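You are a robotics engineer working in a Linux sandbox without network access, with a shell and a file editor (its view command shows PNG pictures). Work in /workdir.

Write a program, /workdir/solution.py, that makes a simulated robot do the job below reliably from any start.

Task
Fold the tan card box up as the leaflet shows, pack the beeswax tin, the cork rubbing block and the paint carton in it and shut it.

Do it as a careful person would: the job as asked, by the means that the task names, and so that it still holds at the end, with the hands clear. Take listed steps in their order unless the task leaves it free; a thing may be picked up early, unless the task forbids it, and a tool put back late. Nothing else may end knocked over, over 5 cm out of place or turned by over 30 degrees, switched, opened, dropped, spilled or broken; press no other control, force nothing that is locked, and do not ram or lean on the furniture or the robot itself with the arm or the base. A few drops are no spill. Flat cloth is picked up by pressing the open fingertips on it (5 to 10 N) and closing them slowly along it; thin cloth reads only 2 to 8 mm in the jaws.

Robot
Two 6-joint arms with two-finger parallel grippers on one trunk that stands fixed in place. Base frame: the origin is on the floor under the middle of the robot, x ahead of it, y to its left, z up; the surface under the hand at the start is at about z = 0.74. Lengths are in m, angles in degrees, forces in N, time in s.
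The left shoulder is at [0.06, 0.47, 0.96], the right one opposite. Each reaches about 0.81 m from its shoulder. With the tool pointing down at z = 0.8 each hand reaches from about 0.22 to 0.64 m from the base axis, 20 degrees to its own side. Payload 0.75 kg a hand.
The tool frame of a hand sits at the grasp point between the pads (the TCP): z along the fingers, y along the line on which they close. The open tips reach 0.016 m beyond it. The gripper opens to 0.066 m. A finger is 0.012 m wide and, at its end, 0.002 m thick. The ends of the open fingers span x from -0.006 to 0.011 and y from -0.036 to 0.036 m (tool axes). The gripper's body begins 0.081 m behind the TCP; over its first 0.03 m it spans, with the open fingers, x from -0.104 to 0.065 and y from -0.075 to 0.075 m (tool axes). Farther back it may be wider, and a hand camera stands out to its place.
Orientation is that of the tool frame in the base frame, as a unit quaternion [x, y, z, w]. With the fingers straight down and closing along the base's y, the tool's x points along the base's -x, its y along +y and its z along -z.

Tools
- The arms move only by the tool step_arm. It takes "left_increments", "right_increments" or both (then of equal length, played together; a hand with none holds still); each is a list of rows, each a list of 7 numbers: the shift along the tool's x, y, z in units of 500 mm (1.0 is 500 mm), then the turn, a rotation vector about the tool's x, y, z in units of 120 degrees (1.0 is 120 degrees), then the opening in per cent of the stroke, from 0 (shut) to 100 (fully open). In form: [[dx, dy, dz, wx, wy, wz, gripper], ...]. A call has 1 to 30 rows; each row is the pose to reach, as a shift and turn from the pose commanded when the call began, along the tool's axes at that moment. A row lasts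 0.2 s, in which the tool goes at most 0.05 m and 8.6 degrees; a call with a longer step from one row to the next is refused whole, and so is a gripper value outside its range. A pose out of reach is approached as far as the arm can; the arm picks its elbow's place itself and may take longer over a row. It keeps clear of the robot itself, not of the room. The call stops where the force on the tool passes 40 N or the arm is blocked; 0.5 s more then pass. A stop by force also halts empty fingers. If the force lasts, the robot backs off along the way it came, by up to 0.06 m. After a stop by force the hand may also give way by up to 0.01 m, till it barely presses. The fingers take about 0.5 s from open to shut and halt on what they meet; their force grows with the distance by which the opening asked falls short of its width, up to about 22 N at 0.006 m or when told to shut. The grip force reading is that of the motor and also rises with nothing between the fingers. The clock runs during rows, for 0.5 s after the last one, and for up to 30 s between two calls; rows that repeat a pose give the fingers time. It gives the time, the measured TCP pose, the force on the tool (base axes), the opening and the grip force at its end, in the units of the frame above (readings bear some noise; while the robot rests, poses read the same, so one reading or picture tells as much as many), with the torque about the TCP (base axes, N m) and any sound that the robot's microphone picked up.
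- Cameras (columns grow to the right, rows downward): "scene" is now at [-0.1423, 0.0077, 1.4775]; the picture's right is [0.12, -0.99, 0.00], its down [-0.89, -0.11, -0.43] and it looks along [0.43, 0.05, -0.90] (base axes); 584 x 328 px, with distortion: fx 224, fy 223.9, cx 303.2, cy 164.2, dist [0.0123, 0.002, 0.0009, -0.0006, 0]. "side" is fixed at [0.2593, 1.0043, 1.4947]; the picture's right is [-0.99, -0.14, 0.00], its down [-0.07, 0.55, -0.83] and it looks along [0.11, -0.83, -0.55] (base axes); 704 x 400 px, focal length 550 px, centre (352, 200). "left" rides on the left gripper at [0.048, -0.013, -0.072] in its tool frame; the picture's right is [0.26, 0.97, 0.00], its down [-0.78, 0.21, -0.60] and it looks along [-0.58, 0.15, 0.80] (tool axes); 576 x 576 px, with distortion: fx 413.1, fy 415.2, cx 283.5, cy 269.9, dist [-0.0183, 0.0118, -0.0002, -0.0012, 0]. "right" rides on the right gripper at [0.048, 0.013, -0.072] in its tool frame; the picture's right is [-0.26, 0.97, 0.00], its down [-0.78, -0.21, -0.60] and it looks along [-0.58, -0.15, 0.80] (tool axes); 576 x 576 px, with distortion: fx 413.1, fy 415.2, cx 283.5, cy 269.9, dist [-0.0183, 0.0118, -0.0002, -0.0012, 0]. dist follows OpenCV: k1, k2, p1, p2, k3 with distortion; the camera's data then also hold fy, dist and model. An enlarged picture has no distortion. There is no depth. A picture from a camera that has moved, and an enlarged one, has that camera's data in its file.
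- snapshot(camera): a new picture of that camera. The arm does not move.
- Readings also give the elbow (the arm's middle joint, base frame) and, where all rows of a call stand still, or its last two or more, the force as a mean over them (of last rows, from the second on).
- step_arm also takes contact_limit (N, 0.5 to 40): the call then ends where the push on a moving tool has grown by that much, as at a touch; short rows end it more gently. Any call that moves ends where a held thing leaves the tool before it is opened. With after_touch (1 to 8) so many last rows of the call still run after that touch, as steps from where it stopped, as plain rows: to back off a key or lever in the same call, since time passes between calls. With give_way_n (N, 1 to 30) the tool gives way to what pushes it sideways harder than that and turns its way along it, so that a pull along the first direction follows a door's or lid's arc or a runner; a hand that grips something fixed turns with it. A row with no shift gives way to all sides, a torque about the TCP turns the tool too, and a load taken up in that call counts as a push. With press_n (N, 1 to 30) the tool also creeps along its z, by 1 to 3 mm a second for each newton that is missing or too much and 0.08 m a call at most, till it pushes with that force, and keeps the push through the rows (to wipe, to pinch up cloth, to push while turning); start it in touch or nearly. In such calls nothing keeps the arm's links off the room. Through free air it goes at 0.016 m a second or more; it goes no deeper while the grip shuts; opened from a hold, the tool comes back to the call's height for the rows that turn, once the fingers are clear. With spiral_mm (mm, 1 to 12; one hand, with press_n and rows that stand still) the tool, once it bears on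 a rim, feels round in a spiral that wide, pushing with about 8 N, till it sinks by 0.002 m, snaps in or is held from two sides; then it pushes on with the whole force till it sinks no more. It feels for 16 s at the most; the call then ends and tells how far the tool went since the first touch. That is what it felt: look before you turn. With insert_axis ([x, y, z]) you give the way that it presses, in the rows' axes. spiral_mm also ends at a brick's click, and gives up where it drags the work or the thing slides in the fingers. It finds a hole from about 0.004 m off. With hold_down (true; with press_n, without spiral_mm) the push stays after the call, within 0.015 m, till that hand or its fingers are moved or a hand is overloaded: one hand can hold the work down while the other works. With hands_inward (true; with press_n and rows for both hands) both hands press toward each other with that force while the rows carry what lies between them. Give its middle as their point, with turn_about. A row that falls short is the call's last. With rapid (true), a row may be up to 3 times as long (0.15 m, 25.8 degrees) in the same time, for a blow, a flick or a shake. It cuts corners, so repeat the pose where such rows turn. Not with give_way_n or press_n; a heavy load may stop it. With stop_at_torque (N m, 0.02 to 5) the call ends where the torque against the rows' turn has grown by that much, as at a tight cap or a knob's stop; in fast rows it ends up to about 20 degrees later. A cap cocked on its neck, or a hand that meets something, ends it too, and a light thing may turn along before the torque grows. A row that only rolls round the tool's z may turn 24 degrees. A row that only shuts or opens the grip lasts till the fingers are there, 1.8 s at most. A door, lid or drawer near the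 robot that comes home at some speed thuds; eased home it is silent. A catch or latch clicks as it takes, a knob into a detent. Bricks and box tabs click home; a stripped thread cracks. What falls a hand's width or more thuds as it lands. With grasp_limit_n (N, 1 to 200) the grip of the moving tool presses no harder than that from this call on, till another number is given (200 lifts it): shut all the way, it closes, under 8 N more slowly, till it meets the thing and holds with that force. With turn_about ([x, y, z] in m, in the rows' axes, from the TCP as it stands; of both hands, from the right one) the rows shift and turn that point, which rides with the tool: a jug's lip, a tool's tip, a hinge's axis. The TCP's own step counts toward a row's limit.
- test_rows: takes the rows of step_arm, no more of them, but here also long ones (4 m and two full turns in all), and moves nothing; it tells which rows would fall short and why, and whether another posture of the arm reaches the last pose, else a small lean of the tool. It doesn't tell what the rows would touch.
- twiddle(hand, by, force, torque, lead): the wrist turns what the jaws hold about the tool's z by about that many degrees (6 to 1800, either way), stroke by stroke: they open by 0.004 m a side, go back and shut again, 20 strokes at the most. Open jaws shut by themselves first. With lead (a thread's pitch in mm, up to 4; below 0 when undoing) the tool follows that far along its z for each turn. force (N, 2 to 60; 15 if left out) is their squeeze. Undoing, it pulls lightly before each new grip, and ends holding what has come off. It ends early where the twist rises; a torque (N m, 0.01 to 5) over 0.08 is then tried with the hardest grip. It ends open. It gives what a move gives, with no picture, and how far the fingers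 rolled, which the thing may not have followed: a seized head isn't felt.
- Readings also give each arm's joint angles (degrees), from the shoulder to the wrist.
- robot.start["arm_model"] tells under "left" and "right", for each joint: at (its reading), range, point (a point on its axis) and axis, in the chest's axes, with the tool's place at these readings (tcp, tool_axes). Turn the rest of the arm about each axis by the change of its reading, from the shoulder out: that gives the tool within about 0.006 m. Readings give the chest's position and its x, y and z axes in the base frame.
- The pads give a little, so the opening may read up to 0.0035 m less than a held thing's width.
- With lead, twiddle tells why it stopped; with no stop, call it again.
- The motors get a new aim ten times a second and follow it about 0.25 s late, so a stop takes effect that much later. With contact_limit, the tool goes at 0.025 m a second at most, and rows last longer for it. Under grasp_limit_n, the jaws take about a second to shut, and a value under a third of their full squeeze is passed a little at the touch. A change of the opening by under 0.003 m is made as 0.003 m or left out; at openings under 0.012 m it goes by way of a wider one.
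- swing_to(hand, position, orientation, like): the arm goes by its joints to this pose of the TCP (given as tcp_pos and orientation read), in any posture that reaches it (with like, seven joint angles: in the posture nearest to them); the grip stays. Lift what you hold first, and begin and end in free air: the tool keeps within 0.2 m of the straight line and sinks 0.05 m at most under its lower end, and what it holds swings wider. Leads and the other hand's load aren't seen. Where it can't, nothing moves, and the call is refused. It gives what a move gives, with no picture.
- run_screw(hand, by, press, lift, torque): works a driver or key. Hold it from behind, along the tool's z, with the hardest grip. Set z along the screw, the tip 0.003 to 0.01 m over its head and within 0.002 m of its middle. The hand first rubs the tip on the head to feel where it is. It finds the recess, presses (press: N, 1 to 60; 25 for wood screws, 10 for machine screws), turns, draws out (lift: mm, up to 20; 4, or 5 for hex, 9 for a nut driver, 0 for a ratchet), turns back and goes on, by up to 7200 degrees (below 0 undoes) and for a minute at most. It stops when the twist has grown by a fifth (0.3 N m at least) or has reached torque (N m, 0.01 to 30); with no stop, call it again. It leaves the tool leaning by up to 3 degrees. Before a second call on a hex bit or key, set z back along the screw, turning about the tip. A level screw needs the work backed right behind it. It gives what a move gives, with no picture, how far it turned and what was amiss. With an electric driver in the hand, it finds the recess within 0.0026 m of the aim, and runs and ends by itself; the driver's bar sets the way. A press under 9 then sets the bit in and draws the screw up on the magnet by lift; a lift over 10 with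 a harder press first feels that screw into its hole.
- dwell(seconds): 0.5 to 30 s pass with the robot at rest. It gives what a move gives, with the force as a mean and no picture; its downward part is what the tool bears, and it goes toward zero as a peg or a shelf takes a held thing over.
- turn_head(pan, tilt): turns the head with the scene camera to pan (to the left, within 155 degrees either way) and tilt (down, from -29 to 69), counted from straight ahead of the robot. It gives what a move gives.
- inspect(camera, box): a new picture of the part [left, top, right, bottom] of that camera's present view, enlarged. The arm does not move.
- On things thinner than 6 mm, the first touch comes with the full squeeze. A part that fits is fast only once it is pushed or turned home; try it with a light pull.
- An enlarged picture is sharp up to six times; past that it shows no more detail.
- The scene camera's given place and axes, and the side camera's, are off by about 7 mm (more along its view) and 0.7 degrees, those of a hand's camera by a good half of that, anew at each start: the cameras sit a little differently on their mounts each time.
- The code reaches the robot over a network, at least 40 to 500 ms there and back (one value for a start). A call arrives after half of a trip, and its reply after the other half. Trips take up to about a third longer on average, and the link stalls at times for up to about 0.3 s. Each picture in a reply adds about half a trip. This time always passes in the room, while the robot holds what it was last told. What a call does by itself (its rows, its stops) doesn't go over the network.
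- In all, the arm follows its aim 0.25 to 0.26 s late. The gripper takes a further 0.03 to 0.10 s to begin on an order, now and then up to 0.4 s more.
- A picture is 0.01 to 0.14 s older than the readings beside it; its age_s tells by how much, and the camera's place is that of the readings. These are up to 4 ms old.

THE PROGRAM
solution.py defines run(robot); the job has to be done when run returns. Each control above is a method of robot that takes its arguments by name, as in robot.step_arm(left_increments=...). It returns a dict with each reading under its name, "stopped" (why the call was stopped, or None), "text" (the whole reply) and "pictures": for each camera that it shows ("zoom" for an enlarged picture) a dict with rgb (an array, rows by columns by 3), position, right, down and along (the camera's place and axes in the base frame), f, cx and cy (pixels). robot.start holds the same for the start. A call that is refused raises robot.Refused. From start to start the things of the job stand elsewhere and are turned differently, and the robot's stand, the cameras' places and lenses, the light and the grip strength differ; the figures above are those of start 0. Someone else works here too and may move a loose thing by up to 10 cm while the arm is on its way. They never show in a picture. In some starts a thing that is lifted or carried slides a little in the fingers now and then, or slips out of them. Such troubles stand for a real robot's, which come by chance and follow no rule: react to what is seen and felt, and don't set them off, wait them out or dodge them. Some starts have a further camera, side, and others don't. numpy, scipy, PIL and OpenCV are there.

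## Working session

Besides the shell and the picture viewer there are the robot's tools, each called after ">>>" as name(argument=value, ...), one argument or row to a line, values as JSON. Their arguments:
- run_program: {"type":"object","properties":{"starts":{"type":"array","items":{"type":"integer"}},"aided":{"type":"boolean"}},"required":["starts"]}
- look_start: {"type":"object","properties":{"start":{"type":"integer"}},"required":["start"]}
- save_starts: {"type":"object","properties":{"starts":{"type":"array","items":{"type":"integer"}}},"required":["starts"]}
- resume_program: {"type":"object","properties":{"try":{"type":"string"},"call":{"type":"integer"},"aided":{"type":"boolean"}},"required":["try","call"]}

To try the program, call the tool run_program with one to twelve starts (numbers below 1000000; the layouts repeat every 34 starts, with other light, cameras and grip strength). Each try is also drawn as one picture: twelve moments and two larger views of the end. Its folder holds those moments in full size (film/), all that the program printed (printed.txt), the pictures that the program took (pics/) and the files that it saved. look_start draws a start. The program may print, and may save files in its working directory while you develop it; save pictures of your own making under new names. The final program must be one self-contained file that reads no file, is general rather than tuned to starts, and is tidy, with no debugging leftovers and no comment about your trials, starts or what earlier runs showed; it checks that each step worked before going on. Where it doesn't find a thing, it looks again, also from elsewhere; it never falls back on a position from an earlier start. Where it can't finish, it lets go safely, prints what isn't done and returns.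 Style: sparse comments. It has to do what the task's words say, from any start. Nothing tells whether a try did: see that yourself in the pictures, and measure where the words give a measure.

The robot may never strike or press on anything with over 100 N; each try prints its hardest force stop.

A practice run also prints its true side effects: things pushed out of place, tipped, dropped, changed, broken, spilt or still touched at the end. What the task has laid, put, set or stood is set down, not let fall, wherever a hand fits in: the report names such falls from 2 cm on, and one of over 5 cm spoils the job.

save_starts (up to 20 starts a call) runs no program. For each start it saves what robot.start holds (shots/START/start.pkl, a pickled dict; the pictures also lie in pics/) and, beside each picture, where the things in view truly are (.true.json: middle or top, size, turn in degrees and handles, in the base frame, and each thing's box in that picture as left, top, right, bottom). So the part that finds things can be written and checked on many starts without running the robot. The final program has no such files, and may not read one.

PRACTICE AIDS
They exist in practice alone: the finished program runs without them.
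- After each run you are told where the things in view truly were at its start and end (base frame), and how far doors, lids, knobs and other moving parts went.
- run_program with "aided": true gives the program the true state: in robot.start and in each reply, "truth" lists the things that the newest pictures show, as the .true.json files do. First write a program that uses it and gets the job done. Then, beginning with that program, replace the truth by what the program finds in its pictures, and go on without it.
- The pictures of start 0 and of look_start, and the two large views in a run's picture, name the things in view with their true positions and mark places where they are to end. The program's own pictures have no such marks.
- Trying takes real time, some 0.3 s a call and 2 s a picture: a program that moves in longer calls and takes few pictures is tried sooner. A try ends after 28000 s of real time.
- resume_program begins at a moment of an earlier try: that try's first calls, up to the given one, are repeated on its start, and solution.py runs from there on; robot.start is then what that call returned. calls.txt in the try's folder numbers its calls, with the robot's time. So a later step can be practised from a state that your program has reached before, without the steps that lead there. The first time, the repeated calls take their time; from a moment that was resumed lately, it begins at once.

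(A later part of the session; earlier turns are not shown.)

>>> run_program(
  starts=[22,28,30,13,19,0],
  aided=true,
)

```text
start 22: the program ran to its end; ended at 919 s after 430 calls; force stops 1, the hardest at 51 N; side effects: none; picture: runs/073_start22/film.png
truly, at the start (base frame, m): tan card box middle [0.283, -0.014, 0.741], turned -164.0 degrees; beeswax tin middle [0.549, -0.135, 0.75], turned 44.0 degrees; tan card box inside top [0.284, -0.016, 0.743], turned -164.0 degrees; cork rubbing block middle [0.509, -0.007, 0.75], turned -134.0 degrees; paint carton middle [0.581, 0.123, 0.75], turned -81.0 degrees; tan card box left front ear middle [0.363, 0.126, 0.741], turned to -0.0 degrees (shut 90.0, open 0.0); tan card box inner wall middle [0.236, 0.145, 0.741], turned to 0.0 degrees (shut 90.0, open 0.0); tan card box wall top middle [0.244, 0.119, 0.741], turned to -0.0 degrees (shut 90.0, open 0.0); tan card box front wall middle [0.252, 0.092, 0.741], turned to -0.0 degrees (shut 90.0, open 0.0); tan card box left side middle [0.395, 0.018, 0.741], turned to 0.0 degrees (shut 90.0, open 0.0); tan card box back wall middle [0.315, -0.121, 0.741], turned to -0.0 degrees (shut 90.0, open 0.0); tan card box lid middle [0.345, -0.223, 0.741], turned to 0.0 degrees (shut 90.0, open 0.0); tan card box left back ear middle [0.426, -0.088, 0.741], turned to 0.0 degrees (shut 90.0, open 0.0); tan card box left lid wing middle [0.447, -0.196, 0.741], turned to 0.0 degrees (shut 90.0, open 0.0); tan card box right back ear middle [0.203, -0.153, 0.741], turned to 0.0 degrees (shut 90.0, open 0.0); tan card box right lid wing middle [0.244, -0.256, 0.741], turned to 0.0 degrees (shut 90.0, open 0.0)
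truly, at the end (base frame, m): tan card box middle [0.377, 0.044, 0.741], turned -176.0 degrees; beeswax tin middle [0.578, -0.127, 0.75], turned 43.0 degrees; tan card box inside top [0.378, 0.042, 0.743], turned -176.0 degrees; cork rubbing block middle [0.594, -0.041, 0.75], turned -130.0 degrees; paint carton middle [0.596, 0.14, 0.75], turned -79.0 degrees; tan card box lid flap middle [0.397, -0.274, 0.742], turned to 0.2 degrees (shut 90.0, open 0.0); tapered walnut key middle [0.532, 0.411, 0.757], turned -90.0 degrees; tapered walnut key middle [0.532, 0.453, 0.757], turned -90.0 degrees; tapered walnut key middle [0.532, 0.495, 0.757], turned -90.0 degrees; tan card box right lid wing middle [0.285, -0.183, 0.742], turned to 0.2 degrees (shut 90.0, open 0.0); pin rest middle [0.532, 0.495, 0.747], turned -90.0 degrees; tan card box wall top middle [0.372, 0.127, 0.791], turned to 83.7 degrees (shut 90.0, open 0.0); walnut treadle bar middle [0.532, 0.537, 0.756], turned -90.0 degrees; tan card box lid middle [0.391, -0.173, 0.741], turned to -0.0 degrees (shut 90.0, open 0.0); tan card box front wall middle [0.372, 0.13, 0.766], turned to 89.4 degrees (shut 90.0, open 0.0); brass pivot pin middle [0.529, 0.579, 0.756], turned -90.0 degrees
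truly, parts that move: tan card box left front ear turns from 90 (shut) to 0 (open) degrees: -0 at the start, -24.4 to 143.5 on the way, 89.6 at the end; tan card box inner wall turns from 90 (shut) to 0 (open) degrees: 0 at the start, -0.1 to 110.2 on the way, 95.4 at the end; tan card box wall top turns from 90 (shut) to 0 (open) degrees: -0 at the start, -0 to 84.7 on the way, 83.7 at the end; tan card box front wall turns from 90 (shut) to 0 (open) degrees: -0 at the start, -0.2 to 90.5 on the way, 89.4 at the end; tan card box left side turns from 90 (shut) to 0 (open) degrees: 0 at the start, 0 to 145 on the way, 88.9 at the end; tan card box back wall turns from 90 (shut) to 0 (open) degrees: -0 at the start, -0.4 to 0.3 on the way, 0 at the end; tan card box lid turns from 90 (shut) to 0 (open) degrees: 0 at the start, -0.3 to 0.3 on the way, -0 at the end; tan card box left back ear turns from 90 (shut) to 0 (open) degrees: 0 at the start, -24.4 to 0.2 on the way, -9.7 at the end
8] 
  held m -2,1,-5 w14 F -3,4,2 box=378,45,3 LS=81 RS=82 LFE=144 LBE=-10 [reloc err [-2.7  0.9  0.4] 0.63] 
  = (375,45,3.4) far side 84(81) far front ear 96(85) box=378,44,3 WT=0 #269 
>> squaring the near side [reloc err [-1.7  1.3  0.4] 0.69] 
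  pushed m -1,3,-2 w66 F -6,8,3 box=378,45,3 RS=104 LFE=85 [reloc err [-2.4  0.9  0.5] 0.61] 
  = (376,45,3.5) near side 92(92) box=378,44,3 #288 
>> squaring the far side 
  pushed m 5,4,-5 w66 F 19,-10,-5 box=378,49,4 LS=92 RS=92 [reloc err [-2.3  1.   0.3] 0.64] 
  = (375,48,4.3) far side 89(86) box=377,47,4 #306 
>> lifting the inner wall sight 35 [-1.2 -2.1  2.1] land w66.0 g0 in 128.3,4.8 out 194.1,0.0 Fz19; shut w59.1 g8 in 129.5,2.7 out 188.5,-0.2 Fz25; 
  up from 59 ff8 m 1,2,1 w56 F -10,22,31 box=378,44,4 LS=86 WT=15 IW=27 [reloc err [-2.5  0.8  0.2] 0.68] 
  = (377,39,4.2) inner 14(12) box=379,38,4 WT=2 IW=12 #323 
>> folding the front wall 
  inner m 0,2,-3 w28 F -6,7,5 box=381,41,4 LS=90 RS=84 LFE=90 RFE=-52 FW=88 WT=85 IW=77 (slipped off) (slipped off) 
  shut g28 m 3,-1,3 w9 F 3,-2,0 box=382,42,4 LS=88 RS=85 RFE=-66 FW=90 WT=70 IW=110 
  open m 1,-2,3 w30 F -7,8,2 RFE=-63 WT=72 IW=107 [reloc err [-1.8 -0.1 -0.3] 0.63] 
  = (376,38,4.7) front 89(90) top 86(72) inner 94(107) box=378,38,5 TILT1 #346 
>> seating the front wall [heard click, click] 
  pressed m 0,1,1 w50 F 7,-7,24 box=377,37,5 LS=89 RS=83 RFE=-52 FW=89 WT=83 IW=96 [reloc err [-1.7  0.8  0. ] 0.67] 
  = (374,40,4.0) box=376,39,4 WT=84 #357 
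>> folding the near back ear [reloc err [-2.8  0.2  0. ] 0.66] sight 89 [-0.7 -1.  -4.3] 
  held m -2,-1,0 w14 F 0,0,0 box=377,39,4 RS=84 RFE=-59 RBE=-33 IW=95 
  = (374,40,3.8) near side 85(84) near back ear -15(-33) box=377,40,4 #377 
>> folding the near back ear [reloc err [-2.  -0.3 -0.3] 0.68] sight 93 [-0.6 -1.2 -4.4] 
  held m 0,2,3 w14 F -4,-4,1 RFE=-60 
  = (374,42,3.5) near side 87(84) near back ear -15(-33) box=377,42,4 #396 
>> folding the near back ear [reloc err [-2.8  0.3 -0.5] 0.66] sight 101 [-0.6 -1.5 -4. ] 
  held m 1,2,2 w13 F -2,-3,2 box=377,41,4 RS=85 RFE=-61 
  = (374,43,3.6) near side 87(85) near back ear -15(-33) box=377,43,3 RFE=-62 #413 
>> folding the near back ear [reloc err [-2.  -0.1  0.5] 0.66] sight 91 [-0.9 -1.5 -4.1] 
  held m 0,2,1 w14 F 1,0,2 box=377,43,4 RFE=-61 
  = (374,44,3.6) near side 87(85) near back ear -15(-33) box=377,44,4 #430 
FAILED folding the near back ear doesn't succeed ['experiment:1749', 'work:1620', 'carry_on:1631'] 
clock 918 real 1170 cpu 46

start 28: the program ran to its end; ended at 760 s after 372 calls; force stops 4, the hardest at 56 N; side effects: none; picture: runs/073_start28/film.png
truly, at the start (base frame, m): tan card box middle [0.288, -0.052, 0.741], turned 168.0 degrees; beeswax tin middle [0.502, -0.18, 0.75], turned -162.0 degrees; tan card box inside top [0.288, -0.054, 0.743], turned 168.0 degrees; cork rubbing block middle [0.513, -0.014, 0.75], turned -173.0 degrees; paint carton middle [0.565, 0.083, 0.75], turned -75.0 degrees; tan card box back wall middle [0.265, -0.161, 0.741], turned to -0.0 degrees (shut 90.0, open 0.0); tan card box left back ear middle [0.378, -0.185, 0.741], turned to 0.0 degrees (shut 90.0, open 0.0); tan card box inner wall middle [0.323, 0.11, 0.741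], turned to -0.0 degrees (shut 90.0, open 0.0); tan card box wall top middle [0.318, 0.084, 0.741], turned to -0.0 degrees (shut 90.0, open 0.0); tan card box front wall middle [0.312, 0.056, 0.741], turned to -0.0 degrees (shut 90.0, open 0.0); tan card box left side middle [0.402, -0.077, 0.741], turned to 0.0 degrees (shut 90.0, open 0.0); tan card box lid middle [0.242, -0.265, 0.741], turned to 0.0 degrees (shut 90.0, open 0.0); tan card box left lid wing middle [0.345, -0.29, 0.741], turned to 0.0 degrees (shut 90.0, open 0.0); tan card box left front ear middle [0.425, 0.033, 0.741], turned to -0.0 degrees (shut 90.0, open 0.0); tan card box right front ear middle [0.199, 0.082, 0.741], turned to -0.0 degrees (shut 90.0, open 0.0); tan card box right side middle [0.175, -0.028, 0.741], turned to 0.0 degrees (shut 90.0, open 0.0)
truly, at the end (base frame, m): tan card box middle [0.381, 0.042, 0.742], turned 179.0 degrees; beeswax tin middle [0.549, -0.126, 0.75], turned -162.0 degrees; tan card box inside top [0.381, 0.04, 0.743], turned 179.0 degrees; cork rubbing block middle [0.54, 0.217, 0.75], turned -173.0 degrees; paint carton middle [0.605, 0.086, 0.75], turned -73.0 degrees; tan card box lid flap middle [0.375, -0.277, 0.742], turned to 0.2 degrees (shut 90.0, open 0.0); tapered walnut key middle [0.532, 0.395, 0.757], turned -90.0 degrees; tapered walnut key middle [0.532, 0.353, 0.757], turned -90.0 degrees; brass pivot pin middle [0.529, 0.479, 0.756], turned -90.0 degrees; walnut treadle bar middle [0.532, 0.437, 0.756], turned -90.0 degrees; tan card box wall top middle [0.384, 0.165, 0.778], turned to 42.7 degrees (shut 90.0, open 0.0); pin rest middle [0.532, 0.395, 0.747], turned -90.0 degrees; tapered walnut key middle [0.532, 0.311, 0.757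], turned -90.0 degrees; tan card box inner wall middle [0.384, 0.145, 0.794], turned to 63.5 degrees (shut 90.0, open 0.0); tan card box right lid wing middle [0.271, -0.177, 0.742], turned to 0.1 degrees (shut 90.0, open 0.0); tan card box right front ear middle [0.273, 0.151, 0.764], turned to -35.0 degrees (shut 90.0, open 0.0)
truly, parts that move: tan card box back wall turns from 90 (shut) to 0 (open) degrees: -0 at the start, -0.4 to 0.9 on the way, 0 at the end; tan card box left back ear turns from 90 (shut) to 0 (open) degrees: 0 at the start, -28.2 to 0.3 on the way, -13 at the end; tan card box inner wall turns from 90 (shut) to 0 (open) degrees: -0 at the start, -0 to 112.2 on the way, 63.5 at the end; tan card box wall top turns from 90 (shut) to 0 (open) degrees: -0 at the start, -0 to 76.6 on the way, 42.7 at the end; tan card box front wall turns from 90 (shut) to 0 (open) degrees: -0 at the start, -0.2 to 90.5 on the way, 41.5 at the end; tan card box left side turns from 90 (shut) to 0 (open) degrees: 0 at the start, 0 to 146.8 on the way, 87.7 at the end; tan card box lid turns from 90 (shut) to 0 (open) degrees: 0 at the start, -0.3 to 0.1 on the way, 0 at the end; tan card box left lid wing turns from 90 (shut) to 0 (open) degrees: 0 at the start, 0 to 0.1 on the way, 0.1 at the end
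376,40,-1 #173 
>> folding the far side 
  held m 4,-2,0 w66 F 4,2,12 box=376,41,-1 LS=147 LFE=-28 LBE=-28 RBE=-31 
  = (376,44,-0.4) far side 90(88) box=376,40,-1 #193 
>> folding the near front ear sight 45 [ 0.6 -2.   1.9] Trouble in folding the near front ear: stopped in row 4 (left hand): the force on the tool passed its limit at 56 N (the readings

  = (380,41,0.2) near side 82(81) near front ear 93(-27) box=381,37,0 #209 
>> folding the far front ear sight 24 [-0.3 -1.4  0.8] 
  held m -1,1,-7 w14 F -3,3,3 box=382,39,0 LS=81 RS=81 LFE=144 RFE=-27 LBE=-13 
  = (381,42,0.2) far side 83(81) far front ear 96(85) box=382,38,0 #229 
>> squaring the near side 
  pushed m 0,0,-3 w66 F -7,6,2 box=382,39,0 RS=104 LFE=85 
  = (381,42,0.2) near side 93(92) box=382,38,0 #245 
>> squaring the far side 
  pushed m 5,2,-3 w66 F 19,-8,-5 box=381,40,1 LS=92 RS=92 
  = (380,43,1.1) far side 90(88) box=380,39,1 #262 
>> lifting the inner wall sight 34 [-1.8 -1.5  1.5] land w66.0 g0 in 127.3,5.0 out 193.1,0.0 Fz19; shut w62.9 g7 in 128.4,2.5 out 191.2,-0.2 Fz27; 
  up from 63 ff7 m 1,1,0 w57 F -7,19,30 box=381,36,1 LS=88 WT=15 IW=25 
  = (381,34,0.9) inner 12(10) box=381,30,1 WT=3 IW=10 #278 
>> folding the front wall 
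  inner m -2,3,-4 w25 F -7,9,6 box=383,33,0 LS=90 RS=84 LFE=90 RFE=-54 FW=88 WT=77 IW=86 (slipped off) 
  shut g28 m 0,0,0 w9 F 8,-7,-7 box=384,33,0 TILT1 LS=88 RS=82 RFE=-61 FW=90 WT=68 IW=112 BW=1 
  open m -1,-4,2 w31 F -6,6,1 box=384,33,0 RS=84 RFE=-59 FW=88 WT=65 IW=97 BW=0 
  = (383,36,0.2) front 50(52) top 51(41) inner 0(64) box=383,32,0 WT=41 IW=64 #301 
>> folding the front wall Trouble in folding the front wall: stopped in row 22 (left hand): the force on the tool passed its limit at 40 N (the reading

  = (383,36,0.2) front 50(52) top 51(41) inner 0(62) box=384,33,0 IW=62 #319 
>> folding the front wall Trouble in folding the front wall: stopped in row 13 (left hand): the force on the tool passed its limit at 40 N (the reading

  = (386,37,-0.5) front 40(44) top 51(42) inner 17(61) box=387,33,-1 WT=42 IW=61 #338 
>> folding the front wall Trouble in folding the front wall: stopped in row 14 (left hand): the force on the tool passed its limit at 40 N (the reading

  = (390,36,-1.5) front 40(41) top 34(43) inner 34(64) box=390,32,-2 WT=43 IW=64 #357 
>> moving the box to fold it 
  = (381,44,-0.7) box=381,42,-1 RFE=-35 #372 
FAILED folding the front wall doesn't succeed ['experiment:1749', 'work:1620', 'carry_on:1631'] 
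clock 760 real 959 cpu 64

start 30: the program ran to its end; ended at 707 s after 396 calls; force stops 5, the hardest at 49 N; side effects: none; picture: runs/073_start30/film.png
truly, at the start (base frame, m): tan card box middle [0.323, -0.046, 0.741], turned -153.0 degrees; beeswax tin middle [0.526, -0.013, 0.75], turned -61.0 degrees; tan card box inside top [0.324, -0.047, 0.743], turned -153.0 degrees; cork rubbing block middle [0.514, 0.098, 0.75], turned -7.0 degrees; paint carton middle [0.452, 0.258, 0.75], turned 42.0 degrees; tan card box back wall middle [0.374, -0.144, 0.741], turned to -0.0 degrees (shut 90.0, open 0.0); tan card box left side middle [0.427, 0.008, 0.741], turned to 0.0 degrees (shut 90.0, open 0.0); tan card box right side middle [0.22, -0.099, 0.741], turned to 0.0 degrees (shut 90.0, open 0.0); tan card box left back ear middle [0.477, -0.091, 0.741], turned to 0.0 degrees (shut 90.0, open 0.0); tan card box right back ear middle [0.271, -0.197, 0.741], turned to 0.0 degrees (shut 90.0, open 0.0); tan card box front wall middle [0.272, 0.053, 0.741], turned to -0.0 degrees (shut 90.0, open 0.0); tan card box wall top middle [0.26, 0.078, 0.741], turned to -0.0 degrees (shut 90.0, open 0.0); tan card box lid middle [0.423, -0.239, 0.741], turned to 0.0 degrees (shut 90.0, open 0.0); tan card box left front ear middle [0.375, 0.108, 0.741], turned to -0.0 degrees (shut 90.0, open 0.0); tan card box inner wall middle [0.247, 0.102, 0.741], turned to -0.0 degrees (shut 90.0, open 0.0); tan card box left lid wing middle [0.519, -0.193, 0.741], turned to 0.0 degrees (shut 90.0, open 0.0)
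truly, at the end (base frame, m): tan card box middle [0.381, 0.042, 0.742], turned 179.0 degrees; beeswax tin middle [0.564, 0.205, 0.75], turned -61.0 degrees; tan card box inside top [0.381, 0.041, 0.743], turned 179.0 degrees; cork rubbing block middle [0.267, 0.276, 0.75], turned 46.0 degrees; paint carton middle [0.482, 0.295, 0.75], turned 48.0 degrees; tan card box lid flap middle [0.378, -0.276, 0.742], turned to 0.3 degrees (shut 90.0, open 0.0); tapered walnut key middle [0.532, 0.411, 0.757], turned -90.0 degrees; tapered walnut key middle [0.532, 0.453, 0.757], turned -90.0 degrees; tan card box wall top middle [0.382, 0.167, 0.777], turned to 41.0 degrees (shut 90.0, open 0.0); tapered walnut key middle [0.532, 0.495, 0.757], turned -90.0 degrees; tan card box inner wall middle [0.382, 0.145, 0.791], turned to 72.0 degrees (shut 90.0, open 0.0); pin rest middle [0.532, 0.495, 0.747], turned -90.0 degrees; tan card box right lid wing middle [0.273, -0.177, 0.742], turned to 0.4 degrees (shut 90.0, open 0.0); tan card box lid middle [0.379, -0.175, 0.741], turned to 0.0 degrees (shut 90.0, open 0.0); tan card box right front ear middle [0.273, 0.151, 0.766], turned to -34.6 degrees (shut 90.0, open 0.0); walnut treadle bar middle [0.532, 0.537, 0.756], turned -90.0 degrees
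truly, parts that move: tan card box back wall turns from 90 (shut) to 0 (open) degrees: -0 at the start, -0.3 to 6.5 on the way, 0 at the end; tan card box left side turns from 90 (shut) to 0 (open) degrees: 0 at the start, 0 to 145.6 on the way, 86.7 at the end; tan card box right side turns from 90 (shut) to 0 (open) degrees: 0 at the start, 0 to 155.7 on the way, 88.8 at the end; tan card box left back ear turns from 90 (shut) to 0 (open) degrees: 0 at the start, -26.3 to 0.1 on the way, -11.8 at the end; tan card box right back ear turns from 90 (shut) to 0 (open) degrees: 0 at the start, -61.9 to 0 on the way, -26.7 at the end; tan card box front wall turns from 90 (shut) to 0 (open) degrees: -0 at the start, -0.2 to 89.4 on the way, 40.7 at the end; tan card box wall top turns from 90 (shut) to 0 (open) degrees: -0 at the start, -0 to 77.9 on the way, 41 at the end; tan card box lid turns from 90 (shut) to 0 (open) degrees: 0 at the start, -0.3 to 1.8 on the way, 0 at the end
readings

  = (370,46,2.9) near side 83(82) near front ear 93(-29) box=372,44,2 RFE=-29 #216 
>> folding the far front ear sight 25 [ 1.8 -2.5  1.6] 
  held m -2,2,-6 w13 F -2,4,3 box=374,47,2 LS=80 RS=82 LFE=142 LBE=-11 
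  = (372,48,2.8) far side 82(79) far front ear 96(84) box=373,46,2 #236 
>> squaring the near side [reloc err [-1.2  0.8  0.9] 0.70] 
  pushed m 0,1,-2 w66 F -6,7,3 box=377,52,2 LS=79 RS=103 LFE=84 
  = (375,53,2.8) near side 94(93) box=377,51,2 #254 
>> squaring the far side [reloc err [-1.7  1.7  1. ] 0.68] 
  pushed m 5,4,-4 w66 F 17,-9,-5 box=377,57,3 LS=92 RS=93 
  = (375,57,3.9) far side 89(87) box=376,56,3 #272 
>> lifting the inner wall sight 35 [-0.9 -2.7  1. ] land w65.9 g0 in 126.5,5.2 out 192.2,0.0 Fz24; shut w58.9 g7 in 130.6,2.9 out 189.5,0.4 Fz24; 
  up from 59 ff7 m 1,2,2 w56 F -8,19,28 box=377,54,3 LS=87 WT=16 IW=26 
  = (376,50,4.0) inner 12(11) box=377,48,3 WT=2 IW=11 #288 
>> folding the front wall 
  inner m 0,1,-2 w27 F -6,7,5 box=381,53,3 LS=90 RS=84 LFE=90 RFE=-56 FW=88 WT=78 IW=82 
  shut g24 m -5,-4,-6 w25 F 5,-16,-5 box=377,57,4 TILT1 LS=89 RS=82 RFE=-58 RBE=-32 FW=89 WT=23 IW=129 BW=1 
  open m 0,1,1 w29 F -4,6,8 box=377,57,4 RS=84 RBE=-31 FW=88 WT=33 IW=120 BW=0 Trouble in folding the front wall: stopped in row 4 (left hand): the force on the tool passed its limit at 40 N (the readings

  = (370,42,5.0) front 50(51) top 51(33) inner 51(73) box=371,40,4 FW=51 IW=73 #310 
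>> folding the front wall Trouble in folding the front wall: stopped in row 10 (left hand): the force on the tool passed its limit at 42 N (the reading

  = (369,45,4.7) front 40(40) top 68(41) inner 34(73) box=371,43,4 FW=40 WT=41 #329 
>> moving the box to fold it [reloc err [-1.   2.3  0.8] 0.68] 
  = (377,44,1.8) box=378,42,1 RFE=-35 #345 
>> folding the front wall Trouble in folding the front wall: stopped in row 11 (left hand): the force on the tool passed its limit at 43 N (the reading

  = (383,47,1.3) front 30(40) top 68(41) inner 0(73) box=384,45,1 #361 
>> folding the front wall [reloc err [-0.8  1.8  0.5] 0.62] Trouble in folding the front wall: stopped in row 12 (left hand): the force on the tool passed its limit at 45 N (the reading

  = (392,48,0.5) front 30(40) top 68(41) inner 0(72) box=393,47,0 IW=72 #380 
>> moving the box to fold it [reloc err [-1.7  1.8  0.7] 0.67] 
  = (379,44,0.0) box=381,42,-1 #396 
FAILED folding the front wall doesn't succeed ['experiment:1749', 'work:1620', 'carry_on:1631'] 
clock 707 real 934 cpu 60

start 13: the program ran to its end; ended at 839 s after 456 calls; force stops 7, the hardest at 56 N; side effects: none; picture: runs/073_start13/film.png
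truly, at the start (base frame, m): tan card box middle [0.312, 0.097, 0.741], turned -172.0 degrees; beeswax tin middle [0.608, 0.234, 0.75], turned 35.0 degrees; tan card box inside top [0.312, 0.095, 0.743], turned -172.0 degrees; cork rubbing block middle [0.536, 0.008, 0.75], turned -74.0 degrees; paint carton middle [0.453, 0.323, 0.75], turned -46.0 degrees; tan card box back wall middle [0.327, -0.013, 0.741], turned to -0.0 degrees (shut 90.0, open 0.0); tan card box left back ear middle [0.442, 0.003, 0.741], turned to 0.0 degrees (shut 90.0, open 0.0); tapered walnut key middle [0.532, 0.461, 0.757], turned -90.0 degrees; tan card box lid middle [0.341, -0.118, 0.741], turned to 0.0 degrees (shut 90.0, open 0.0); tan card box left lid wing middle [0.447, -0.107, 0.741], turned to 0.0 degrees (shut 90.0, open 0.0); tan card box left front ear middle [0.411, 0.224, 0.741], turned to -0.0 degrees (shut 90.0, open 0.0); tan card box right back ear middle [0.212, -0.029, 0.741], turned to 0.0 degrees (shut 90.0, open 0.0); tapered walnut key middle [0.532, 0.503, 0.757], turned -90.0 degrees; tan card box left side middle [0.427, 0.113, 0.741], turned to 0.0 degrees (shut 90.0, open 0.0); tan card box right lid wing middle [0.237, -0.136, 0.741], turned to 0.0 degrees (shut 90.0, open 0.0); tan card box right side middle [0.197, 0.081, 0.741], turned to 0.0 degrees (shut 90.0, open 0.0)
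truly, at the end (base frame, m): tan card box middle [0.385, 0.048, 0.742], turned 180.0 degrees; beeswax tin middle [0.608, 0.234, 0.75], turned 35.0 degrees; tan card box inside top [0.385, 0.046, 0.743], turned 180.0 degrees; cork rubbing block middle [0.594, 0.014, 0.75], turned -78.0 degrees; paint carton middle [0.462, 0.412, 0.75], turned -49.0 degrees; tan card box lid flap middle [0.383, -0.271, 0.742], turned to 0.2 degrees (shut 90.0, open 0.0); tapered walnut key middle [0.532, 0.461, 0.757], turned -90.0 degrees; tan card box wall top middle [0.386, 0.175, 0.774], turned to 42.6 degrees (shut 90.0, open 0.0); tan card box inner wall middle [0.386, 0.156, 0.792], turned to 64.0 degrees (shut 90.0, open 0.0); tapered walnut key middle [0.532, 0.503, 0.757], turned -90.0 degrees; tapered walnut key middle [0.532, 0.545, 0.757], turned -90.0 degrees; tan card box right front ear middle [0.275, 0.155, 0.764], turned to -36.6 degrees (shut 90.0, open 0.0); tan card box right lid wing middle [0.277, -0.172, 0.742], turned to 0.3 degrees (shut 90.0, open 0.0); tan card box lid middle [0.384, -0.17, 0.741], turned to 0.0 degrees (shut 90.0, open 0.0); tan card box front wall middle [0.386, 0.154, 0.756], turned to 36.1 degrees (shut 90.0, open 0.0); pin rest middle [0.532, 0.545, 0.747], turned -90.0 degrees
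truly, parts that move: tan card box back wall turns from 90 (shut) to 0 (open) degrees: -0 at the start, -0.3 to 0.8 on the way, -0 at the end; tan card box left back ear turns from 90 (shut) to 0 (open) degrees: 0 at the start, -40.9 to 0.2 on the way, -19.1 at the end; tan card box lid turns from 90 (shut) to 0 (open) degrees: 0 at the start, -0.4 to 0.2 on the way, 0 at the end; tan card box left lid wing turns from 90 (shut) to 0 (open) degrees: 0 at the start, 0 to 0.2 on the way, 0.2 at the end; tan card box left front ear turns from 90 (shut) to 0 (open) degrees: -0 at the start, -41 to 143.9 on the way, 85.3 at the end; tan card box right back ear turns from 90 (shut) to 0 (open) degrees: 0 at the start, -68.6 to 0 on the way, -38.4 at the end; tan card box left side turns from 90 (shut) to 0 (open) degrees: 0 at the start, 0 to 149.8 on the way, 89.2 at the end; tan card box right lid wing turns from 90 (shut) to 0 (open) degrees: 0 at the start, 0 to 0.3 on the way, 0.3 at the end
e near front ear sight 39 [ 3.8 -0.8  2.1] Trouble in folding the near front ear: stopped in row 4 (left hand): the force on the tool passed its limit at 56 N (the readings

  = (383,51,0.9) near side 84(83) near front ear 93(-31) box=388,53,1 RFE=-31 #274 
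>> folding the far front ear sight 43 [ 1.1 -0.7 -1.4] 
  held m -1,0,-4 w14 F -3,4,3 box=391,58,1 LS=83 RS=83 LFE=144 LBE=-19 RBE=-39 
  = (385,55,0.9) far side 85(82) far front ear 96(85) box=390,57,1 #294 
>> squaring the near side 
  pushed m -1,1,-2 w66 F -6,6,4 box=394,62,1 LS=82 RS=102 LFE=85 
  = (388,60,1.1) near side 94(94) box=393,62,1 #311 
>> moving the box to fold it 
  = (379,46,0.1) box=384,48,0 #326 
>> squaring the far side 
  pushed m 5,4,-4 w66 F 19,-9,-6 box=385,54,1 LS=92 RS=94 
  = (379,50,1.1) far side 91(89) box=384,51,1 #343 
>> lifting the inner wall sight 36 [ 0.6 -2.1  1.2] land w66.0 g0 in 126.1,4.9 out 191.9,0.0 Fz16; shut w59.0 g8 in 131.9,2.4 out 190.8,-0.2 Fz26; 
  up from 59 ff8 m 1,1,1 w56 F -7,19,28 box=386,50,2 LS=89 WT=16 IW=26 
  = (381,42,1.7) inner 14(10) box=386,44,2 WT=3 IW=10 #359 
>> folding the front wall 
  inner m -2,2,-3 w27 F -6,6,4 box=389,49,1 LS=90 RS=87 LFE=90 RFE=-61 FW=88 WT=78 IW=85 (slipped off) (slipped off) 
  shut g33 m 1,-2,2 w9 F 7,-10,-1 box=389,49,1 TILT1 RS=83 RFE=-63 RBE=-38 FW=90 WT=67 IW=113 BW=1 
  open m 1,-3,4 w30 F -5,5,2 box=389,49,1 LS=89 RS=84 RFE=-58 FW=88 WT=64 IW=97 BW=0 
  = (383,46,1.3) front 50(51) top 51(41) inner 0(64) box=388,48,1 RFE=-37 FW=51 WT=41 IW=64 #383 
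>> folding the front wall Trouble in folding the front wall: stopped in row 18 (left hand): the force on the tool passed its limit at 40 N (the reading

  = (384,45,0.7) front 40(46) top 68(41) inner 0(64) box=389,47,1 FW=46 #401 
>> folding the front wall Trouble in folding the front wall: stopped in row 12 (left hand): the force on the tool passed its limit at 42 N (the reading

  = (386,47,-0.1) front 40(41) top 68(42) inner 34(64) box=391,49,0 FW=41 WT=42 #420 
>> folding the front wall Trouble in folding the front wall: stopped in row 11 (left hand): the force on the tool passed its limit at 41 N (the reading

  = (392,51,-0.7) front 20(35) top 68(43) inner 17(64) box=397,53,-1 FW=35 WT=43 #439 
>> moving the box to fold it [reloc err [-4.7 -3.8  0.3] 0.66] [reloc err [-4.6 -4.9 -0.5] 0.58] 
  = (380,43,-0.5) box=385,48,0 FW=36 #456 
FAILED folding the front wall doesn't succeed ['experiment:1749', 'work:1620', 'carry_on:1631'] 
clock 839 real 1096 cpu 38

start 19: the program ran to its end; ended at 699 s after 355 calls; force stops 1, the hardest at 47 N; side effects: none; picture: runs/073_start19/film.png
truly, at the start (base frame, m): tan card box middle [0.331, -0.159, 0.741], turned -161.0 degrees; beeswax tin middle [0.581, -0.205, 0.75], turned -69.0 degrees; tan card box inside top [0.332, -0.16, 0.743], turned -161.0 degrees; cork rubbing block middle [0.577, -0.08, 0.75], turned -28.0 degrees; paint carton middle [0.521, 0.067, 0.75], turned 107.0 degrees; tan card box inner wall middle [0.276, -0.002, 0.741], turned to -0.0 degrees (shut 90.0, open 0.0); tan card box left front ear middle [0.403, -0.014, 0.741], turned to -0.0 degrees (shut 90.0, open 0.0); tan card box wall top middle [0.285, -0.027, 0.741], turned to -0.0 degrees (shut 90.0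, open 0.0); tan card box front wall middle [0.294, -0.054, 0.741], turned to -0.0 degrees (shut 90.0, open 0.0); tan card box right side middle [0.222, -0.197, 0.741], turned to 0.0 degrees (shut 90.0, open 0.0); tan card box back wall middle [0.368, -0.264, 0.741], turned to -0.0 degrees (shut 90.0, open 0.0); tan card box right back ear middle [0.259, -0.302, 0.741], turned to 0.0 degrees (shut 90.0, open 0.0); tan card box left side middle [0.441, -0.12, 0.741], turned to 0.0 degrees (shut 90.0, open 0.0); tapered walnut key middle [0.532, 0.311, 0.757], turned -90.0 degrees; tan card box left back ear middle [0.478, -0.224, 0.741], turned to 0.0 degrees (shut 90.0, open 0.0); tan card box lid middle [0.404, -0.364, 0.741], turned to 0.0 degrees (shut 90.0, open 0.0)
truly, at the end (base frame, m): tan card box middle [0.383, 0.043, 0.741], turned -176.0 degrees; beeswax tin middle [0.581, -0.205, 0.75], turned -69.0 degrees; tan card box inside top [0.383, 0.042, 0.743], turned -176.0 degrees; cork rubbing block middle [0.601, -0.075, 0.75], turned -30.0 degrees; paint carton middle [0.583, 0.027, 0.75], turned 108.0 degrees; tan card box lid flap middle [0.408, -0.274, 0.742], turned to 0.2 degrees (shut 90.0, open 0.0); tapered walnut key middle [0.532, 0.395, 0.757], turned -90.0 degrees; tapered walnut key middle [0.532, 0.353, 0.757], turned -90.0 degrees; brass pivot pin middle [0.529, 0.479, 0.756], turned -90.0 degrees; walnut treadle bar middle [0.532, 0.437, 0.756], turned -90.0 degrees; tapered walnut key middle [0.532, 0.311, 0.757], turned -90.0 degrees; pin rest middle [0.532, 0.395, 0.747], turned -90.0 degrees; tan card box right lid wing middle [0.295, -0.185, 0.742], turned to 0.3 degrees (shut 90.0, open 0.0); tan card box wall top middle [0.377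, 0.127, 0.791], turned to 82.9 degrees (shut 90.0, open 0.0); tan card box lid middle [0.4, -0.173, 0.742], turned to -0.0 degrees (shut 90.0, open 0.0); tan card box front wall middle [0.376, 0.13, 0.766], turned to 89.4 degrees (shut 90.0, open 0.0)
truly, parts that move: tan card box inner wall turns from 90 (shut) to 0 (open) degrees: -0 at the start, -0 to 110.2 on the way, 96.2 at the end; tan card box left front ear turns from 90 (shut) to 0 (open) degrees: -0 at the start, -27.9 to 140.9 on the way, 89.6 at the end; tan card box wall top turns from 90 (shut) to 0 (open) degrees: -0 at the start, -0 to 96.6 on the way, 82.9 at the end; tan card box front wall turns from 90 (shut) to 0 (open) degrees: -0 at the start, -0.2 to 90.5 on the way, 89.4 at the end; tan card box right side turns from 90 (shut) to 0 (open) degrees: 0 at the start, 0 to 156.4 on the way, 84.6 at the end; tan card box back wall turns from 90 (shut) to 0 (open) degrees: -0 at the start, -0.4 to 0.3 on the way, 0 at the end; tan card box right back ear turns from 90 (shut) to 0 (open) degrees: 0 at the start, -64.4 to 0 on the way, -35.7 at the end; tan card box left side turns from 90 (shut) to 0 (open) degrees: 0 at the start, 0 to 146.7 on the way, 88.8 at the end
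42,0 #147 
>> folding the far side 
  held m 1,-2,1 w66 F 4,0,14 box=375,43,1 LS=147 LFE=-28 LBE=-28 RBE=-35 
  = (371,47,1.7) far side 90(87)  #168 
>> folding the near front ear sight 40 [ 4.6 -2.   0.8] Trouble in folding the near front ear: stopped in row 4 (left hand): the force on the tool passed its limit at 47 N (the readings

  = (371,44,2.6) near side 83(82) near front ear 96(-32) box=374,40,2 #184 
>> folding the far front ear sight 30 [ 4.5 -2.3  2.4] 
  held m -1,3,-6 w11 F -2,3,2 box=376,43,2 LS=84 RS=82 LFE=141 RFE=-32 LBE=-13 RBE=-36 
  = (372,46,2.5) far side 84(82) far front ear 96(84) box=376,42,2 #204 
>> squaring the near side 
  pushed m -1,1,-2 w66 F -6,8,3 box=380,47,2 LS=82 RS=100 LFE=84 
  = (375,51,2.6) near side 95(93) box=379,47,2 #221 
>> squaring the far side 
  pushed m 6,5,-4 w66 F 19,-9,-5 box=380,52,3 LS=92 RS=93 LBE=-12 
  = (376,55,3.6) far side 89(88) box=379,51,3 #238 
>> lifting the inner wall sight 35 [ 2.6 -3.4  1.1] land w65.9 g1 in 126.7,5.1 out 192.4,0.0 Fz19; shut w58.6 g6 in 130.8,2.5 out 189.4,-0.1 Fz26; 
  up from 59 ff6 m 2,3,1 w56 F -8,21,31 box=380,51,4 LS=88 LFE=83 WT=16 IW=26 
  = (376,45,4.3) inner 14(11) box=380,41,4 WT=3 IW=11 #254 
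>> folding the front wall 
  inner m -4,0,-4 w28 F -6,8,5 box=382,45,4 LS=90 RS=84 LFE=90 RFE=-58 FW=89 WT=97 IW=62 (slipped off) 
  shut g33 m -2,-2,3 w9 F 5,-5,0 box=383,45,4 LS=88 RS=85 RFE=-67 FW=90 WT=70 IW=110 
  open m -1,-3,2 w30 F -6,8,2 LS=89 RFE=-63 WT=77 IW=102 [reloc err [-3.6  3.5  0.1] 0.83] 
  = (378,48,4.1) front 89(90) top 86(77) inner 94(102) box=382,44,4 #277 
>> seating the front wall [heard click, click] 
  pressed m 0,0,0 w50 F 8,-10,24 RFE=-61 FW=89 WT=82 IW=97 
  = (378,48,4.1) WT=83 #287 
>> folding the near back ear sight 94 [ 0.5 -1.3 -6.3] 
  held m 0,1,3 w13 F -3,-3,1 RFE=-62 IW=96 
  = (378,48,4.3) near side 86(85) near back ear -15(-36)  #305 
>> folding the near back ear sight 89 [ 0.8 -1.  -6.1] 
  held m 0,2,3 w13 F -4,-5,2 RFE=-61 
  = (378,48,4.5) near side 86(85) near back ear -15(-36)  #322 
>> folding the near back ear sight 85 [ 0.8 -1.5 -5.8] 
  held m -1,2,2 w14 F 1,0,2 box=382,43,4 
  = (379,48,4.8) near side 86(85) near back ear -15(-36) box=383,43,4 #339 
>> folding the near back ear sight 86 [ 0.6 -1.3 -6.1] 
  held m -1,1,1 w14 F -1,0,0  
  = (379,47,5.0) near side 86(85) near back ear -3(-36)  #355 
FAILED folding the near back ear doesn't succeed ['experiment:1749', 'work:1620', 'carry_on:1631'] 
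clock 699 real 942 cpu 25

start 0: the program ran to its end; ended at 782 s after 365 calls; force stops 1, the hardest at 55 N; side effects: none; picture: runs/073_start0/film.png
truly, at the start (base frame, m): tan card box middle [0.313, -0.031, 0.741], turned -178.0 degrees; beeswax tin middle [0.497, 0.124, 0.75], turned 24.0 degrees; tan card box inside top [0.313, -0.032, 0.743], turned -178.0 degrees; cork rubbing block middle [0.568, -0.062, 0.75], turned -152.0 degrees; paint carton middle [0.464, 0.262, 0.75], turned -45.0 degrees; tan card box back wall middle [0.317, -0.142, 0.741], turned to -0.0 degrees (shut 90.0, open 0.0); tan card box left back ear middle [0.433, -0.137, 0.741], turned to 0.0 degrees (shut 90.0, open 0.0); tan card box lid middle [0.321, -0.248, 0.741], turned to 0.0 degrees (shut 90.0, open 0.0); tan card box left side middle [0.429, -0.026, 0.741], turned to 0.0 degrees (shut 90.0, open 0.0); tan card box right back ear middle [0.201, -0.146, 0.741], turned to 0.0 degrees (shut 90.0, open 0.0); tan card box left lid wing middle [0.427, -0.247, 0.741], turned to 0.0 degrees (shut 90.0, open 0.0); tan card box right side middle [0.197, -0.035, 0.741], turned to 0.0 degrees (shut 90.0, open 0.0); tan card box right lid wing middle [0.215, -0.255, 0.741], turned to 0.0 degrees (shut 90.0, open 0.0); tan card box front wall middle [0.308, 0.08, 0.741], turned to -0.0 degrees (shut 90.0, open 0.0); tan card box left front ear middle [0.424, 0.086, 0.741], turned to -0.0 degrees (shut 90.0, open 0.0); tan card box lid flap middle [0.325, -0.349, 0.741], turned to 0.0 degrees (shut 90.0, open 0.0)
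truly, at the end (base frame, m): tan card box middle [0.382, 0.054, 0.742], turned -177.0 degrees; beeswax tin middle [0.575, 0.188, 0.75], turned 34.0 degrees; tan card box inside top [0.382, 0.052, 0.743], turned -177.0 degrees; cork rubbing block middle [0.587, -0.055, 0.75], turned -157.0 degrees; paint carton middle [0.479, 0.289, 0.75], turned -41.0 degrees; tan card box lid flap middle [0.4, -0.264, 0.742], turned to 0.2 degrees (shut 90.0, open 0.0); tapered walnut key middle [0.532, 0.411, 0.757], turned -90.0 degrees; tapered walnut key middle [0.532, 0.453, 0.757], turned -90.0 degrees; tapered walnut key middle [0.532, 0.495, 0.757], turned -90.0 degrees; tan card box right lid wing middle [0.289, -0.172, 0.742], turned to 0.1 degrees (shut 90.0, open 0.0); pin rest middle [0.532, 0.495, 0.747], turned -90.0 degrees; tan card box wall top middle [0.377, 0.137, 0.791], turned to 83.2 degrees (shut 90.0, open 0.0); walnut treadle bar middle [0.532, 0.537, 0.756], turned -90.0 degrees; tan card box lid middle [0.394, -0.163, 0.742], turned to -0.0 degrees (shut 90.0, open 0.0); tan card box front wall middle [0.377, 0.141, 0.766], turned to 89.4 degrees (shut 90.0, open 0.0); tan card box right front ear middle [0.258, 0.145, 0.764], turned to -61.1 degrees (shut 90.0, open 0.0)
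truly, parts that move: tan card box back wall turns from 90 (shut) to 0 (open) degrees: -0 at the start, -0.4 to 0.4 on the way, 0 at the end; tan card box left back ear turns from 90 (shut) to 0 (open) degrees: 0 at the start, -27.1 to 0.1 on the way, -11.7 at the end; tan card box lid turns from 90 (shut) to 0 (open) degrees: 0 at the start, -0.3 to 0.3 on the way, -0 at the end; tan card box left side turns from 90 (shut) to 0 (open) degrees: 0 at the start, -0.1 to 145.9 on the way, 88.8 at the end; tan card box right back ear turns from 90 (shut) to 0 (open) degrees: 0 at the start, -60.2 to 0 on the way, -33.2 at the end; tan card box left lid wing turns from 90 (shut) to 0 (open) degrees: 0 at the start, 0 to 0.3 on the way, 0.2 at the end; tan card box right side turns from 90 (shut) to 0 (open) degrees: 0 at the start, 0 to 155.1 on the way, 84.5 at the end; tan card box right lid wing turns from 90 (shut) to 0 (open) degrees: 0 at the start, 0 to 0.2 on the way, 0.1 at the end
2,48,1.3) far side 89(87) box=371,48,1 #170 
>> folding the near front ear sight 44 [ 1.3 -1.4  2.3] Trouble in folding the near front ear: stopped in row 4 (left hand): the force on the tool passed its limit at 55 N (the readings

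  = (372,47,2.2) near side 81(81) near front ear 93(-28) box=371,47,2 RFE=-28 #186 
>> folding the far front ear sight 27 [ 0.2 -1.7  0.6] 
  held m -1,3,-6 w13 F -2,3,3 box=375,52,2 LS=82 RS=81 LFE=144 LBE=-12 RBE=-33 
  = (376,52,2.3) far side 85(82) far front ear 96(86)  #206 
>> squaring the near side 
  pushed m -1,1,-3 w66 F -7,6,3 box=377,56,2 RS=105 LFE=85 
  = (377,55,2.3) near side 92(92) box=376,55,2 #223 
>> squaring the far side 
  pushed m 5,5,-5 w66 F 15,-8,-7 box=377,59,3 LS=92 RS=92 
  = (377,57,3.1) far side 89(87) box=376,57,3 #240 
>> lifting the inner wall sight 34 [-0.6 -1.4  0.8] land w65.9 g0 in 126.8,4.8 out 192.5,0.0 Fz18; shut w60.9 g8 in 129.4,2.3 out 190.2,-0.2 Fz22; 
  up from 61 ff8 m 1,0,1 w58 F -7,17,29 box=377,54,3 LS=87 WT=15 IW=26 
  = (378,50,3.2) inner 14(11) box=378,51,3 WT=3 IW=11 #256 
>> folding the front wall 
  inner m 0,1,-1 w26 F -6,8,6 box=381,55,3 LS=90 RS=84 LFE=90 RFE=-56 FW=89 WT=96 IW=63 (slipped off) 
  shut g22 m 1,0,2 w10 F 5,-7,0 box=380,56,3 LS=88 RFE=-66 FW=90 WT=71 IW=110 
  open m 3,-3,3 w30 F -6,6,1 box=381,56,3 LS=89 RS=85 RFE=-63 WT=77 IW=102 
  = (381,55,3.0) front 89(90) top 86(77) inner 94(102) box=380,55,3 RFE=-62 #276 
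>> seating the front wall Trouble in seating the front wall: something is in the left hand's way

  = (381,55,3.0)  #282 
>> seating the front wall [heard click, click] 
  pressed m 1,0,0 w50 F 3,-5,23 FW=89 WT=83 IW=96 
  = (381,55,3.1)  #293 
>> folding the near back ear sight 96 [-0.4 -1.  -4. ] 
  held m 1,-2,0 w14 F -2,-3,1 box=381,54,3 RFE=-61 
  = (382,54,3.2) near side 86(85) near back ear -15(-33)  #310 
>> folding the near back ear sight 92 [-0.4 -0.9 -4.3] 
  held m 1,0,0 w13 F -3,-3,2 box=382,54,3 RS=84 
  = (382,53,3.3) near side 86(84) near back ear -15(-33)  #327 
>> folding the near back ear sight 104 [-0.2 -0.9 -4. ] 
  held m 1,1,0 w13 F -3,-4,2 box=382,53,3 
  = (382,53,3.3) near side 86(84) near back ear -15(-33) box=382,54,3 #346 
>> folding the near back ear sight 96 [-0.3 -1.  -4.2] 
  held m 0,3,2 w13 F -4,-4,2 box=382,53,3 
  = (382,54,3.3) near side 86(84) near back ear -15(-33) box=382,54,3 #365 
FAILED folding the near back ear doesn't succeed ['experiment:1749', 'work:1620', 'carry_on:1631'] 
clock 782 real 989 cpu 26
```

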